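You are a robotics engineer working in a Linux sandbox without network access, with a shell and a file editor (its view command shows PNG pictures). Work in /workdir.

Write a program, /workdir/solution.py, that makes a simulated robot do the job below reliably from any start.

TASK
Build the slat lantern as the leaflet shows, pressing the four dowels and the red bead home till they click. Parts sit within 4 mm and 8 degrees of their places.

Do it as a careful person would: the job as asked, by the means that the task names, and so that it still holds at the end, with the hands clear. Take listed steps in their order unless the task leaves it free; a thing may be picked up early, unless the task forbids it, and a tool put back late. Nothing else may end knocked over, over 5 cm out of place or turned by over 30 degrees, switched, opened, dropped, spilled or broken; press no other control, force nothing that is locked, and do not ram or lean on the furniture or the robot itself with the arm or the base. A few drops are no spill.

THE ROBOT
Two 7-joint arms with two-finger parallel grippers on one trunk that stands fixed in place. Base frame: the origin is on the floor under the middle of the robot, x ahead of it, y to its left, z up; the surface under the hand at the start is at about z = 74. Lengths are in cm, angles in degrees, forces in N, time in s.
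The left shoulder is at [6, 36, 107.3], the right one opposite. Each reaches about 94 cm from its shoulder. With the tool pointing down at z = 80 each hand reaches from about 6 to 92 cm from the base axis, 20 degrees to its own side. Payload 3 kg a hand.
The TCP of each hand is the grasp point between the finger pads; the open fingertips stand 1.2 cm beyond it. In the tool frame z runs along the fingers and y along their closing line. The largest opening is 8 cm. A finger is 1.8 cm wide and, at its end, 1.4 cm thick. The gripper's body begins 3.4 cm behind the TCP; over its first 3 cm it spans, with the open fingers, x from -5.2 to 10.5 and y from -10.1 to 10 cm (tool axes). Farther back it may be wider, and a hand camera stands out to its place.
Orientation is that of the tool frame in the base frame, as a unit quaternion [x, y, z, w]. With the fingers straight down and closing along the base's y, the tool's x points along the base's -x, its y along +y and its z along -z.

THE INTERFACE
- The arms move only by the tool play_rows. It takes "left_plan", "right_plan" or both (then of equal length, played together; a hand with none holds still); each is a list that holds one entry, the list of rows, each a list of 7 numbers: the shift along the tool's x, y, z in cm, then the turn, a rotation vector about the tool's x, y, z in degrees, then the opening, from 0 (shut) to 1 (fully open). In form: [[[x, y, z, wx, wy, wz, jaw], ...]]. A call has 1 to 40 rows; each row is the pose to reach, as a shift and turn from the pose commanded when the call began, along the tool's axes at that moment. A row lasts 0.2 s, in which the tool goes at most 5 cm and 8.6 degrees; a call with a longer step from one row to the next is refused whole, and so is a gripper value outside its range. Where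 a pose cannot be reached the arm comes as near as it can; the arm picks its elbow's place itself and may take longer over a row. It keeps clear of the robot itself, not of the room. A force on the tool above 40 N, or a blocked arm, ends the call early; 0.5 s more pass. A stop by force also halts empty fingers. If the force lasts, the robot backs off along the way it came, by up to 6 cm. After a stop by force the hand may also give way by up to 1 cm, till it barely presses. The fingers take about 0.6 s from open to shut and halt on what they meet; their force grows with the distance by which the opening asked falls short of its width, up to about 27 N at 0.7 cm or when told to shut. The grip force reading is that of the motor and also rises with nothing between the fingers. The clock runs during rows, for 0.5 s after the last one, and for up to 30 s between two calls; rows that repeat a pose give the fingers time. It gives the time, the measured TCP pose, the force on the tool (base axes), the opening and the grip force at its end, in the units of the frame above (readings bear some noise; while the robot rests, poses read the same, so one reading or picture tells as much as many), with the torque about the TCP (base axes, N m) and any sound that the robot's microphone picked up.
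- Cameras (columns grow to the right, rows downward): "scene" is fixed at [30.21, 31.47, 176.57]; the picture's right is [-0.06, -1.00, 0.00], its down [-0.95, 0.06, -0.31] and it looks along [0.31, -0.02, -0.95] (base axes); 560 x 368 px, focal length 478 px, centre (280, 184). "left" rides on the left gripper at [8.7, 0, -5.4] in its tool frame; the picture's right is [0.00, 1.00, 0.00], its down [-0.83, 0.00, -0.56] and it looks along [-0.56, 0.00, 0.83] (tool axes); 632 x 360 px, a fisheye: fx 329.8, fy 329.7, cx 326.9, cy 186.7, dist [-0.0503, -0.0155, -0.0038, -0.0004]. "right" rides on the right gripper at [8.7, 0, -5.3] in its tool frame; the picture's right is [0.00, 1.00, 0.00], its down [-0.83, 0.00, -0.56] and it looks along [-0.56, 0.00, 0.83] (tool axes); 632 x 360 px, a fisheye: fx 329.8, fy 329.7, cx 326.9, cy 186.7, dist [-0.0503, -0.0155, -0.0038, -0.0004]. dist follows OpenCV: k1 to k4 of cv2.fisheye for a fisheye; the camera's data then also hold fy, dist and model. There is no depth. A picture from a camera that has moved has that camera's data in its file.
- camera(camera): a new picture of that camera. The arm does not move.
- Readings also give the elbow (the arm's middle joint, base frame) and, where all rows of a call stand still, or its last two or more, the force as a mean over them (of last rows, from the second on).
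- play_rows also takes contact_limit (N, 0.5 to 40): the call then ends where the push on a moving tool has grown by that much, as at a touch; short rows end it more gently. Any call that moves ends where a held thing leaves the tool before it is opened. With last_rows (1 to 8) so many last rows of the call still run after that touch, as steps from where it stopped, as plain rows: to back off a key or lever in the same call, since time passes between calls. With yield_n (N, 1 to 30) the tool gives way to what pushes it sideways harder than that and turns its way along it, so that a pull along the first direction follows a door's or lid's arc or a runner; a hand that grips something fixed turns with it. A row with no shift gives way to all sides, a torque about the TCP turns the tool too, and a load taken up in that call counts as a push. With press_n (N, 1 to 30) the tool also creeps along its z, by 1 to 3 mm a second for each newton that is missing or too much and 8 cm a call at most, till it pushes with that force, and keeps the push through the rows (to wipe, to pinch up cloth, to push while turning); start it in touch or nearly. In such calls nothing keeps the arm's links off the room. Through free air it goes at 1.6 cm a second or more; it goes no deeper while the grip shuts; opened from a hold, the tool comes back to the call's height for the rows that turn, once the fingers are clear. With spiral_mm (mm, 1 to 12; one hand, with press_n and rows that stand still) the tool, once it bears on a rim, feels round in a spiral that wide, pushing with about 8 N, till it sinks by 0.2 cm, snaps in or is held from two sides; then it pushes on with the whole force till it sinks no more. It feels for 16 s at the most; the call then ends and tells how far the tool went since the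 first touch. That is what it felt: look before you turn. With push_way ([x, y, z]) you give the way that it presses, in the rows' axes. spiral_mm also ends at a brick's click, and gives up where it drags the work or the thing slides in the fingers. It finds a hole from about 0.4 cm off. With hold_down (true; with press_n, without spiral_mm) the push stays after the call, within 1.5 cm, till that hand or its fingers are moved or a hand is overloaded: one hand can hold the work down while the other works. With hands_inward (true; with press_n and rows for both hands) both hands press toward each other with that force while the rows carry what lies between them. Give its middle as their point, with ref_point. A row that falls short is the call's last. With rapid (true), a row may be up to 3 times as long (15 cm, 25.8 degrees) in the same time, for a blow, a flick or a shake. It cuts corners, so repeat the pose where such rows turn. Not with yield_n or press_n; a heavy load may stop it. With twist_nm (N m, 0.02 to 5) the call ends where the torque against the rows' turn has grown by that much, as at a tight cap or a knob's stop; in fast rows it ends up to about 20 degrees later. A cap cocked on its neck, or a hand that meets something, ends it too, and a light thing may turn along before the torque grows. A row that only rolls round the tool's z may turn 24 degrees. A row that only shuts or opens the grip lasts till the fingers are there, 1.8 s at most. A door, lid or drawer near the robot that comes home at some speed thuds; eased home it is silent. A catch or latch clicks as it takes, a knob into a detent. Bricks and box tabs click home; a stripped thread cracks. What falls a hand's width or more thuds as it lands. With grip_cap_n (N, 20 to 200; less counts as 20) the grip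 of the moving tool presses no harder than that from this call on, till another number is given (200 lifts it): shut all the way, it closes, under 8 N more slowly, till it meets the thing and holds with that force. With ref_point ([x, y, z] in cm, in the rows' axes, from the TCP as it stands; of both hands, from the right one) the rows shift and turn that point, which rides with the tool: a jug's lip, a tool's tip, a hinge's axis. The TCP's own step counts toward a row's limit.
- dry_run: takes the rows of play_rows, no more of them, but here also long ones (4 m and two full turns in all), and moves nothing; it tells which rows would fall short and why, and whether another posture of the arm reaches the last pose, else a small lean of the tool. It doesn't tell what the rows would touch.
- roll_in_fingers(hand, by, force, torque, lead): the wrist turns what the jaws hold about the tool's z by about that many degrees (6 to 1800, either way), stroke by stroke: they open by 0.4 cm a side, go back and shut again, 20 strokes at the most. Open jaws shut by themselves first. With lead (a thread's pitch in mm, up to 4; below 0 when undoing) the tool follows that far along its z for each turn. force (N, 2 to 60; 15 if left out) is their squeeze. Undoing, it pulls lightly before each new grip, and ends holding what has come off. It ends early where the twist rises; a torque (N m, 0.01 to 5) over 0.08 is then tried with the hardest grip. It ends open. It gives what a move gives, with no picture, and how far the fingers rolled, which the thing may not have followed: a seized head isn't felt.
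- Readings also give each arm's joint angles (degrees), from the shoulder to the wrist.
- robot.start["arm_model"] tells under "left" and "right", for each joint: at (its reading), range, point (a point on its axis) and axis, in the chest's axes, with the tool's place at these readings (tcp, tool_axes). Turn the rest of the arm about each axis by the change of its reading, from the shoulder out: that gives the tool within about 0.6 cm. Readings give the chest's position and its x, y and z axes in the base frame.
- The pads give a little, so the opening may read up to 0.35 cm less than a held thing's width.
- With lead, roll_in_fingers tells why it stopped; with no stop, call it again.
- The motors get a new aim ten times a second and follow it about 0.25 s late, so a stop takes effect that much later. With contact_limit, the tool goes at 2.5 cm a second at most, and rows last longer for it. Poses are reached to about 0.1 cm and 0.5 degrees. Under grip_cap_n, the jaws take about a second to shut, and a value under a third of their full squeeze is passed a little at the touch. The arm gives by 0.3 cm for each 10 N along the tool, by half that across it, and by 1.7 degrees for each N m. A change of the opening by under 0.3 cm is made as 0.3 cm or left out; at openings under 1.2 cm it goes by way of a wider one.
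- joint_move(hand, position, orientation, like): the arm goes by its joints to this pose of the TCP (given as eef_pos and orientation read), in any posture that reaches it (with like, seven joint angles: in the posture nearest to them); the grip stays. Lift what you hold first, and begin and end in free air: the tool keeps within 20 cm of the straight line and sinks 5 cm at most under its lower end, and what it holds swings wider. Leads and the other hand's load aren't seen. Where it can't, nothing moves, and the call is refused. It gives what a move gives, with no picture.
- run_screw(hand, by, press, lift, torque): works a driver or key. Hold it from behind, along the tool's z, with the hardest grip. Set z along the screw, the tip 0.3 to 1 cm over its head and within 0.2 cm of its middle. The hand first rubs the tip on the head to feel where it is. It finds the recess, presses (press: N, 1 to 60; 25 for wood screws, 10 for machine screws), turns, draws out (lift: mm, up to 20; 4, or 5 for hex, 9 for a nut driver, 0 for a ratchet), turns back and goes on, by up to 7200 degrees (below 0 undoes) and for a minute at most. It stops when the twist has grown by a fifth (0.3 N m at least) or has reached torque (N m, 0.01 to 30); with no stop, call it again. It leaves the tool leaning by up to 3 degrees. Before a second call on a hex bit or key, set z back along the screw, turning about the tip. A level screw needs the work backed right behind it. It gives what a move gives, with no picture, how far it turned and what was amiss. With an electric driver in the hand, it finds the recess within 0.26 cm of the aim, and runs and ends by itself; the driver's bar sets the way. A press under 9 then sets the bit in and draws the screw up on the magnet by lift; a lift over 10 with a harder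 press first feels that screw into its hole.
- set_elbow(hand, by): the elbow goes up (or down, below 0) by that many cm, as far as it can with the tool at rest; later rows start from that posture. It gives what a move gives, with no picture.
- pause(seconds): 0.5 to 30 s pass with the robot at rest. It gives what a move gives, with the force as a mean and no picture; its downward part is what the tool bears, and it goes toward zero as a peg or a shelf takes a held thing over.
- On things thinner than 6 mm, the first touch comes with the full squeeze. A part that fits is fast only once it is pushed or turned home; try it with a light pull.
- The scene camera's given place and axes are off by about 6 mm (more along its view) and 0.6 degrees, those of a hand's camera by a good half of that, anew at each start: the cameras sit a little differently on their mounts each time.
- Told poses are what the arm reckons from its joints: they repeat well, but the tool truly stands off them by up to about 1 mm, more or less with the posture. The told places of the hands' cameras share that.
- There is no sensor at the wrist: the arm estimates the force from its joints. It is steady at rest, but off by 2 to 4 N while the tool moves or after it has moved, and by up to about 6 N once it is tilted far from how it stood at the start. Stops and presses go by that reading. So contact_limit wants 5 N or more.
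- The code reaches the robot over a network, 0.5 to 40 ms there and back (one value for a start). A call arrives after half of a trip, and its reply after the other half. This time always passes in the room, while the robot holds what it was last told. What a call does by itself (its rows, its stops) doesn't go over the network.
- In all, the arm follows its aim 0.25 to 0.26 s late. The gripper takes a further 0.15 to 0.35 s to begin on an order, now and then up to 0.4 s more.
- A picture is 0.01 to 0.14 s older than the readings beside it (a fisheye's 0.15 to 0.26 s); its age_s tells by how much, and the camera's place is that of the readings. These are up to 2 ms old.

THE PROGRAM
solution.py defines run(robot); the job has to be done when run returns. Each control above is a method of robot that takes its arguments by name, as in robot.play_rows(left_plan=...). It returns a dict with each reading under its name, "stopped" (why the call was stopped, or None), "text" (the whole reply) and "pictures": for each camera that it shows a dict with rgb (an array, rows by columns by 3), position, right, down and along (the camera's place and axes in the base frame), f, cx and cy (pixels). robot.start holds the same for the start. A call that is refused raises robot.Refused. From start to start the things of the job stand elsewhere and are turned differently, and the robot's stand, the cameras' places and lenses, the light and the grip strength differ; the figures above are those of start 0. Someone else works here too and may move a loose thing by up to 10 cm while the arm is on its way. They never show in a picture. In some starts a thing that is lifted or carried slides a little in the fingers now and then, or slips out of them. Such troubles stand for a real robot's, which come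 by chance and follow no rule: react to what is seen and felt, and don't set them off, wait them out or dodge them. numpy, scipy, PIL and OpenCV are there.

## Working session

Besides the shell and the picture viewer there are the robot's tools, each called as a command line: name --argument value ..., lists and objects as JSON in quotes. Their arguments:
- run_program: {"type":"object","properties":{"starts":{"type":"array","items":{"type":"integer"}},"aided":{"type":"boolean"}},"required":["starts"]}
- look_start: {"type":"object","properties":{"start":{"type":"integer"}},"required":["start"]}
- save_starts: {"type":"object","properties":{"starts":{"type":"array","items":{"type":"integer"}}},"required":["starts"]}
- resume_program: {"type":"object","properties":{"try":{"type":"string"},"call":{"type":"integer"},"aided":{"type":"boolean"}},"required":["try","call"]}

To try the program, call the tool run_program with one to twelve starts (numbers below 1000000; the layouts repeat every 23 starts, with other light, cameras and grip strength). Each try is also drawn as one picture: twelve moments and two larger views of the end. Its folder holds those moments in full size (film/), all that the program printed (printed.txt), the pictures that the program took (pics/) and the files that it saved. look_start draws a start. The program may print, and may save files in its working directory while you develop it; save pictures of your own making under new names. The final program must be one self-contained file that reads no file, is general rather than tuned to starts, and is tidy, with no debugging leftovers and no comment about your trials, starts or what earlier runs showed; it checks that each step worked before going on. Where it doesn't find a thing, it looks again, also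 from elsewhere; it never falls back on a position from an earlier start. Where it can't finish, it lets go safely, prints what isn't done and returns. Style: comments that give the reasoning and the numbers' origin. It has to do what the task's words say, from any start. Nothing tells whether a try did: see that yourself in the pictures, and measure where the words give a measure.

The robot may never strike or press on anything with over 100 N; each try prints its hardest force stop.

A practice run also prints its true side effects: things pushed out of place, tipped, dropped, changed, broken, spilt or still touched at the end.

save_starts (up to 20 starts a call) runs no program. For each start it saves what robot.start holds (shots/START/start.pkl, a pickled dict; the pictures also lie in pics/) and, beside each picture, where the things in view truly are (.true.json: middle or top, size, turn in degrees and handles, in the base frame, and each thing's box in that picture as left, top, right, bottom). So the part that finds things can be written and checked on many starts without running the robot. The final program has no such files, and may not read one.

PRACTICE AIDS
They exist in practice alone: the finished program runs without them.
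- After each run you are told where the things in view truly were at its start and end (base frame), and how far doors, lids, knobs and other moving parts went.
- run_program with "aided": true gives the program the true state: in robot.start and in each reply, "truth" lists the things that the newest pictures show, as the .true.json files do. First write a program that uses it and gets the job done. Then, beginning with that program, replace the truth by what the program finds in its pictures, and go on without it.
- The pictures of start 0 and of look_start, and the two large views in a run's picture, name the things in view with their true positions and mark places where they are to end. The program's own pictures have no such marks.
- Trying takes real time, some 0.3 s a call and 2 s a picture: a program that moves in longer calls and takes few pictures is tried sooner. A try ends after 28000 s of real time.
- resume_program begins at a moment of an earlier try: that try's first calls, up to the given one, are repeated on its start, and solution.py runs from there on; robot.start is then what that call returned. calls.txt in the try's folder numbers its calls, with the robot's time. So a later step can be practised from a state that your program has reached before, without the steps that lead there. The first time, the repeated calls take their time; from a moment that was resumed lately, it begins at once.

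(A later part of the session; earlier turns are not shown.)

```bash
cd /workdir && cat dev/parts/80_hands.py dev/parts/85_seating.py dev/parts/90_job.py; cat dev/trace.py
```

```text
# ---------------------------------------------------------------------------------------------
# Handling parts
# ---------------------------------------------------------------------------------------------
def holds(arm, load):
    """Whether the opening is that of the load; the pads give by up to 0.35."""
    return -0.5 < arm.width - GRIPS[load.kind][0] < 0.25


class Handler(Planner):
    """Picks parts up, slides them and puts them down."""

    def refit(self, thing, view, reaches=(0.8, 0.4, 0.2)):
        """Fits a standing thing, and what stands out on it, to a new picture; tells if it is there."""
        before = thing.pose
        riders = [t for t in self.on(thing) if t.kind in RIDERS]
        score = fit(thing, [view], freedom_of(thing), self.scene(), reaches, riders)
        trace("refit", thing.name, score, thing.pose.pos - before.pos, wrap(thing.pose.yaw - before.yaw))  # DEV
        if score < FOUND:
            thing.pose = before
        return score >= FOUND

    def look_over(self, arm, thing, own):
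        """Looks at a thing from just above a grip, which is given in its frame; gives that grip's pose."""
        self.travel(arm, approach(thing.pose @ own)[0], then=[thing.pose @ own])
        view = self.look(arm)
        found = self.refit(getattr(thing, "holder", thing), view)
        snap("over " + thing.name, [view], [thing])  # DEV
        if not found:
            raise Trouble(f"the {thing.name} isn't where it was")
        return thing.pose @ own

    def descend(self, arm, pose, short=0.0):
        """Goes down along the fingers to a grip, or to a little short of it."""
        way = [*approach(pose)[:2], pose @ Pose([0, 0, -short])]
        stopped = arm.move(*way[1:], pace=0.5, settle=1, contact_limit=TOUCH)
        trace("down", stopped, arm.pose.pos - way[-1].pos, arm.force, arm.joints)  # DEV
        if not arm.pose.close_to(way[-1]):
            arm.move(way[0])
            raise Trouble("the fingers met something on their way down")

    def lower(self, arm, goal, pace=0.25, limit=7.0):
        """Goes down gently till it touches; gives how far short of the goal it ended."""
        stopped = arm.move(goal, pace=pace, contact_limit=limit)
        trace("lower", stopped, arm.pose.pos - goal.pos, arm.force, arm.width)  # DEV
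        return arm.pose.pos[2] - goal.pos[2]

    def pick(self, option):
        arm, thing, grip = option.arm, option.thing, option.grip
        arm.set_fingers(grip.opening)
        self.descend(arm, self.look_over(arm, thing, thing.pose.inverse() @ grip.pose))
        load = held(thing, arm.pose)
        load.pose.pos[1] = 0.0  # the fingers draw it to their middle
        arm.set_fingers(0, grip_cap_n=20 if thing.kind == "shade" else 200)
        trace("gripped", thing.name, arm.width, arm.force, load.pose)  # DEV
        if not holds(arm, load):
            self.let_go(arm, grip.opening)
            raise Trouble(f"the fingers missed the {thing.name}")
        (self.loose if thing in self.loose else self.seated).remove(thing)
        arm.load = load
        stopped = arm.move(*lift_off(arm, arm.pose), pace=1.2)
        trace("lifted", stopped, arm.width, arm.force)  # DEV
        self.check_grip(arm)

    @staticmethod
    def check_grip(arm):
        if not holds(arm, arm.load):
            raise Trouble(f"the {arm.load.name} has slipped out of the fingers")

    @staticmethod
    def let_go(arm, opening):
        """Opens the fingers and draws them back along themselves."""
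        arm.load = None
        arm.set_fingers(opening)
        arm.move(arm.drawn_in(approach(arm.pose)[0]), pace=2, settle=2)

    def see_load(self, arm, views):
        """Finds how the load sits in the fingers. The pads leave it free in their own plane only."""
        self.check_grip(arm)
        load = arm.carried()
        freedom = (1, 0.1, 1, 0.6, 8, 0 if load.is_round else 3 if load.kind == "roof" else 0.6)
        score = fit(load, views, freedom, self.things, (1.0, 0.5, 0.25, 0.15))
        trace("load", load.name, score, arm.carried().pose.inverse() @ load.pose)  # DEV
        if score < 0.3:
            raise Trouble(f"the {load.name} isn't seen as it should sit in the fingers")
        arm.load = load.at(arm.pose.inverse() @ load.pose)

    def put_down(self, arm, spot):
        """Stands the load on the table."""
        self.travel(arm, (spot @ arm.load.pose.inverse()).lifted(3))
        view = self.look(arm)
        self.see_load(arm, [view])
        snap("put " + arm.load.name, [view], [arm.carried(), arm.load.at(spot)])  # DEV
        end = spot @ arm.load.pose.inverse()
        arm.move(end.lifted(3), pace=1)
        if self.lower(arm, end.lifted(-0.4)) > 1.0:
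            arm.move(end.lifted(3), pace=1)
            raise Trouble(f"something is in the way of the {arm.load.name}")
        self.check_grip(arm)
        thing = Thing(arm.load.name, spot)
        self.loose.append(thing)
        self.let_go(arm, GRIPS[thing.kind][0] + 0.8)
        if not self.refit(thing, self.look(arm)):
            raise Trouble(f"the {thing.name} hasn't stayed where it was put")

    def slide(self, option):
        """Drags a flat part along the table under the fingertips, 3 cm at a time, and looks in between."""
        arm, thing = option.arm, option.thing
        own, way = thing.pose.inverse() @ option.grip.pose, unit(option.goal)
        goal = thing.pose.pos + option.goal
        arm.set_fingers(0)
        for _ in range(int(norm(option.goal) / 2) + 3):
            pose = self.look_over(arm, thing, own)
            rest = (goal - thing.pose.pos) @ way
            if rest < 0.3:
                return
            self.descend(arm, pose, short=0.6)
            if self.lower(arm, pose.lifted(-0.5), pace=0.1, limit=5.0) < 0.1:
                arm.move(approach(pose)[0])
                raise Trouble(f"the fingertips missed the {thing.name}")
            # 0.12 cm deeper makes 4 N more. The part lags behind the fingers by about a tenth.
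            pressed, bite = arm.pose.lifted(-0.12), min(rest / 0.9, 3.0) * way
            stopped = arm.move(pressed, pressed.shifted(bite), pace=0.4)
            trace("drag", stopped, bite, arm.force)  # DEV
            thing.pose = thing.pose.shifted(0.9 * (arm.pose.pos - pressed.pos) * [1, 1, 0])
            arm.move(arm.pose.lifted(1), arm.drawn_in(approach(arm.pose)[0]), pace=2)
# ---------------------------------------------------------------------------------------------
# Putting parts on the lantern
# ---------------------------------------------------------------------------------------------
# Where a part doesn't go in as aimed, it is tried again a little to each side.
FEELS = [(0, 0, 0), (0, 0, 0), (0.25, 0, 0), (-0.25, 0, 0), (0, 0.25, 0), (0, -0.25, 0)]


class Fitter(Handler):
    """Lines parts up with the lantern, lowers them into their places and presses them home."""

    def post_witness(self, arm):
        """Puts the other hand where it sees the load from the side; tells whether that could be done."""
        witness, target = self.other(arm), arm.carried().middle
        side = heading(arm.pose.rot[:, 1])
        side += 180 * (np.sin(np.radians(side)) * witness.sign > 0)
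        for swerve, far, high in itertools.product((0, -20, 20, -35, 35), (24, 29), (17, 22)):
            place = target * [1, 1, 0] + UP * (TABLE + high) - far * turn("z", side + swerve)[:, 0]
            spot = tool(place, side + swerve, 14)
            if self.route(witness, spot):
                witness.set_fingers(8)
                self.travel(witness, spot)
                return True
        return False

    def register(self, view):
        """Ties a view to the base as the other camera sees it, so that their errors drop out."""
        view.told, grey = view.pose, view.camera.grey
        view.camera = Camera()
        view.camera.grey = grey
        marks = [self.base, *(t for t in self.on(self.base) if t.kind in RIDERS)]
        for reach in (0.6, 0.3):
            edges = [Edges(t, view, reach, self.scene()) for t in marks]
            adjust(edges, {}, [view.camera])
        trace("register", agreement(edges), view.camera.mount)  # DEV
        return view

    def see_both(self, arm, witnessed):
        """Finds the base and the load. Both are seen in one picture, and so alike in error."""
        views = [self.look(arm)]
        if not self.refit(self.base, views[0]):
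            snap("nobase", views, [self.base, *self.on(self.base)])  # DEV
            raise Trouble("the base isn't where it was")
        if witnessed:
            views.append(self.register(self.look(self.other(arm))))
        self.see_load(arm, views)
        snap("aim " + arm.load.name, views, [arm.carried(), self.base, *self.on(self.base)])  # DEV

    def over(self, arm, place, height):
        """The tool's pose that holds the load over a place on the base, with its foot at a height."""
        return (self.base.pose @ place).lifted(height - place.pos[2]) @ arm.load.pose.inverse()

    def aim(self, arm, place, witnessed):
        """Lines the load up just over its place."""
        for _ in range(4):
            self.see_both(arm, witnessed)
            goal = self.over(arm, place, entry(arm.load.name)[0] + 0.8)
            trace("aim", goal.pos - arm.pose.pos, to_vector(goal.rot @ arm.pose.rot.T), arm.joints)  # DEV
            if arm.pose.close_to(goal):
                return
            self.travel(arm, goal)
        raise Trouble(f"the {arm.load.name} can't be lined up")

    def press(self, arm, force, **options):
        """Pushes straight down; tells whether that gave a click."""
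        arm.clicked = False
        way = [float(v) for v in -arm.pose.rot[2]]
        stopped = arm.play([arm.pose] * 8, press_n=force, push_way=way, **options)
        trace("press", force, options, stopped, arm.clicked, arm.pose.pos, arm.force, arm.load and self.base.pose.inverse() @ arm.carried().pose)  # DEV
        return arm.clicked

    def insert(self, arm, place, feel, witnessed):
        """Lowers the load into its place, aiming off by feel; tells whether it went in."""
        kind, (engage, release) = arm.load.kind, entry(arm.load.name)

        def at(height):
            return self.over(arm, place, height).shifted(feel)

        arm.clicked = False
        arm.move(at(engage + 0.6), pace=0.5, contact_limit=TOUCH)
        self.lower(arm, at(release if kind == "slat" else release - 0.3))
        short = arm.pose.pos[2] - at(release).pos[2]
        if arm.load.is_round and short < engage - release + 0.4 and not arm.clicked:
            # The round seats have as little as 0.1 cm of play, so a part may come to bear on the rim.
            if kind in PRESSED or short > 0.2:
                self.press(arm, 30 if kind in PRESSED else 10, spiral_mm=3)
            short = arm.pose.pos[2] - at(release).pos[2]
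        if arm.clicked or kind in ("light", "shade"):
            return arm.clicked or short < 0.3
        if short > (engage - release - 0.3 if kind in PRESSED else 0.45):
            return False
        # The part may have given way in the fingers instead, so a picture has to confirm it.
        self.see_both(arm, witnessed)
        foot = place.inverse() @ self.base.pose.inverse() @ arm.carried().pose
        trace("in", foot, foot.tilt)  # DEV
        deepest = engage - 0.3 if kind in PRESSED else release + 0.45
        return norm(foot.pos[:2]) < 0.5 and place.pos[2] + foot.pos[2] < deepest and foot.tilt < 5

    def seat(self, arm):
        """Puts the load in its place on the lantern; gives the part as it sits there."""
        name, kind = arm.load.name, arm.load.kind
        place = self.best_place(arm, arm.load) or self.best_place(arm, arm.load, room=0.1)
        if place is None:
            raise Trouble(f"the {name} can't be put in as it is held")
        self.travel(arm, self.over(arm, place, entry(name)[0] + 0.8))
        witnessed = kind in PRESSED and self.post_witness(arm)
        for feel in FEELS:
            self.aim(arm, place, witnessed)
            start = arm.pose
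            if self.insert(arm, place, feel, witnessed):
                break
            arm.move(start, pace=1, settle=2)
        else:
            raise Trouble(f"the {name} doesn't go in")
        part = Seated(name, self.base, place)
        part.home = arm.clicked or kind not in PRESSED
        self.seated.append(part)
        self.let_go(arm, GRIPS[kind][0] + 0.8)
        return part

    def press_home(self, part):
        """Presses a dowel or the bead on its top with the shut fingertips, till it clicks."""
        arm = self.left
        top = part.pose.outward([0, 0, part.high[2] + TIP])
        bearing = heading(top - arm.shoulder)
        arm.set_fingers(0)
        for yaw in sorted(range(0, 360, 15), key=lambda yaw: abs(wrap(yaw - bearing))):
            pose = tool(top, yaw)
            if arm.reaches(pose) and not self.in_way(arm, self.space(arm, without=[part]), pose, 0.0):
                break
        else:
            raise Trouble(f"the top of the {part.name} can't be reached")
        pose = self.look_over(arm, part, part.pose.inverse() @ pose)
        self.descend(arm, pose, short=2.0)
        self.lower(arm, pose.lifted(-0.3))
        self.press(arm, 30)
        for _ in range(8):  # beyond the 30 N of a press, by 4 N at a time
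            if arm.clicked or arm.move(arm.pose.lifted(-0.12), pace=0.1):
                break
            trace("push", arm.pose.pos - pose.pos, arm.force)  # DEV
        part.home = arm.clicked
        arm.move(approach(pose)[0], pace=2, settle=2)

    def sits_right(self, part, views):
        """Whether a part is seen in its place. It has about 0.15 cm of play there."""
        twin = Thing(part.name, part.pose)
        freedom = (0.1, 0.1, 0, 0, 0, 0 if part.is_round else 1.0)
        score = fit(twin, views, freedom, [t for t in self.scene() if t is not part], (0.35, 0.2))
        off = part.pose.inverse() @ twin.pose
        trace("sits", part.name, score, off)  # DEV
        snap("sits " + part.name, views, [twin])  # DEV
        return score >= FOUND and norm(off.pos) < 0.4
# ---------------------------------------------------------------------------------------------
# The job
# ---------------------------------------------------------------------------------------------
STEPS = ("tea light", "shade", "dowel", *(colour + " slat" for colour in LAYERS), "roof", "bead")
MOST_MOVES, MOST_TROUBLES = 90, 14


class Builder(Fitter):
    """Works through the leaflet, and takes stock anew whenever something has gone amiss."""

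    def open_steps(self):
        return [name for name in STEPS if places(name, self.on(self.base))]

    def next_option(self, name):
        # What the lantern would hem in is taken away while there is still room over the base.
        hemmed = [t for t in self.loose if name == "shade" and self.hemmed_in(t)]
        parts = [t for t in self.things if t.name == name and t not in self.on(self.base)]
        if not parts:
            raise Trouble(f"no {name} is to be found")
        option = (hemmed and self.first_move(hemmed, False)) or self.first_move(parts, True)
        if not option:
            raise Trouble(f"there is no way to get at the {name}")
        return option

    def advance(self, name):
        """Makes one move toward putting in a part of this name."""
        keep(self)  # DEV
        option = self.next_option(name)
        arm = option.arm
        trace("=====", name, ":", option.action, option.thing.name, arm.side, option.thing.pose.pos, option.grip.pitch, option.grip.offset, option.grip.opening, option.goal)  # DEV
        self.park(self.other(arm))
        if option.action == "slide":
            return self.slide(option)
        self.pick(option)
        if option.action == "shift":
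            return self.put_down(arm, option.goal)
        part = self.seat(arm)
        if not part.home:
            self.press_home(part)
        view = self.look(arm)
        self.refit(self.base, view)
        if not self.sits_right(part, [view]):
            trace("DOUBT", part.name)  # DEV

    def recover(self):
        """Frees the hands and takes stock."""
        for arm in (self.left, self.right):
            if arm.load and not holds(arm, arm.load):
                arm.load = None
                arm.set_fingers(4)
        self.resurvey()
        for arm in (self.left, self.right):
            if arm.load:
                spot = self.free_spot(arm, arm.load, self.spots(arm.carried()))
                if spot:
                    self.put_down(arm, spot)

    def build(self):
        troubles, amiss = 0, False
        for _ in range(MOST_MOVES):
            try:
                if amiss:
                    self.recover()
                amiss = False
                if not self.open_steps():
                    return
                self.advance(self.open_steps()[0])
            except Trouble as trouble:
                print(trouble)
                trace("TROUBLE", trouble)  # DEV
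                troubles, amiss = troubles + 1, True
                if troubles > DEV_TROUBLES:  # DEV
                    return  # DEV
                if troubles > MOST_TROUBLES:
                    return


def run(robot):
    robot = Spy(robot)  # DEV
    builder = Builder(robot)
    if not resumed(builder):  # DEV
        builder.survey()
    builder.build()
    for arm in (builder.left, builder.right):
        builder.park(arm)
    print("open:", builder.open_steps())
import pickle as _pickle, time as _time
np.set_printoptions(precision=2, suppress=True, linewidth=200)
_log = []
_calls = [0]
def trace(*a):
    def f(x):
        if isinstance(x, Pose): return f"({x.pos[0]:.2f},{x.pos[1]:.2f},{x.pos[2]:.2f} r{np.round(to_vector(x.rot),1)})"
        if isinstance(x, (float, np.floating)): return f"{x:.2f}"
        return str(x)
    with open("trace.txt", "a") as o: o.write(f"[{_calls[0]}] " + " ".join(f(x) for x in a) + "\n")
def snap(tag, views, things):
    ims = []
    for v in views:
        im = cv2.resize(v.rgb.astype(np.uint8), None, fx=1.5, fy=1.5, interpolation=cv2.INTER_CUBIC)
        for t in things:
            for s in t.solids:
                p, n = outline(s, t.pose, v, 4); P = t.pose.outward(p)
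                if len(P):
                    for u in v.project(P[v.shows(P)]): cv2.circle(im, tuple(int(k) for k in ((u + .5) * 1.5 - .5).round()), 0, (0, 255, 255), -1)
        ims.append(im[::-1, ::-1])
    cv2.imwrite(f"s{_calls[0]:04d}_{tag.replace(' ', '_')}.jpg", np.hstack(ims)[..., ::-1], [1, 92])
def keep(b):
    _pickle.dump(dict(calls=_calls[0], mounts=[(a.camera.mount, a.camera.grey, a.jaw) for a in (b.left, b.right)], room=(b.room.corner.pos, b.room.foot.pos),
        loose=[(t.name, t.pose.pos, t.pose.rot) for t in b.loose], seated=[(t.name, t.holder.name, t.place.pos, t.place.rot) for t in b.seated]), open(f"state{_calls[0]:04d}.pkl", "wb"))
def restore(b, path):
    d = _pickle.load(open(path, "rb")); _calls[0] = d["calls"]
    for a, (m, g, j) in zip((b.left, b.right), d["mounts"]): a.camera.mount, a.camera.grey, a.jaw = m, g, j
    b.room = Room(Pose(d["room"][0]), Pose(d["room"][1]))
    b.loose = [Thing(n, Pose(p, r)) for n, p, r in d["loose"]]
    b.seated = [Seated(n, b.named(h)[0], Pose(p, r)) for n, h, p, r in d["seated"]]
class Spy:
    def __init__(s, r): s._r = r; s.start = r.start; s.Refused = r.Refused
    def __getattr__(s, n):
        def call(**k):
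            _calls[0] += 1
            r = getattr(s._r, n)(**k)
            with open("replies.txt", "a") as o: o.write(f"[{_calls[0]}] {n} { {a: b for a, b in k.items() if 'plan' not in a} }\n{r['text']}\n")
            return r
        return call
DEV_TROUBLES = 3
RESUME = None
def resumed(b):
    if RESUME: restore(b, RESUME)
    return RESUME
```

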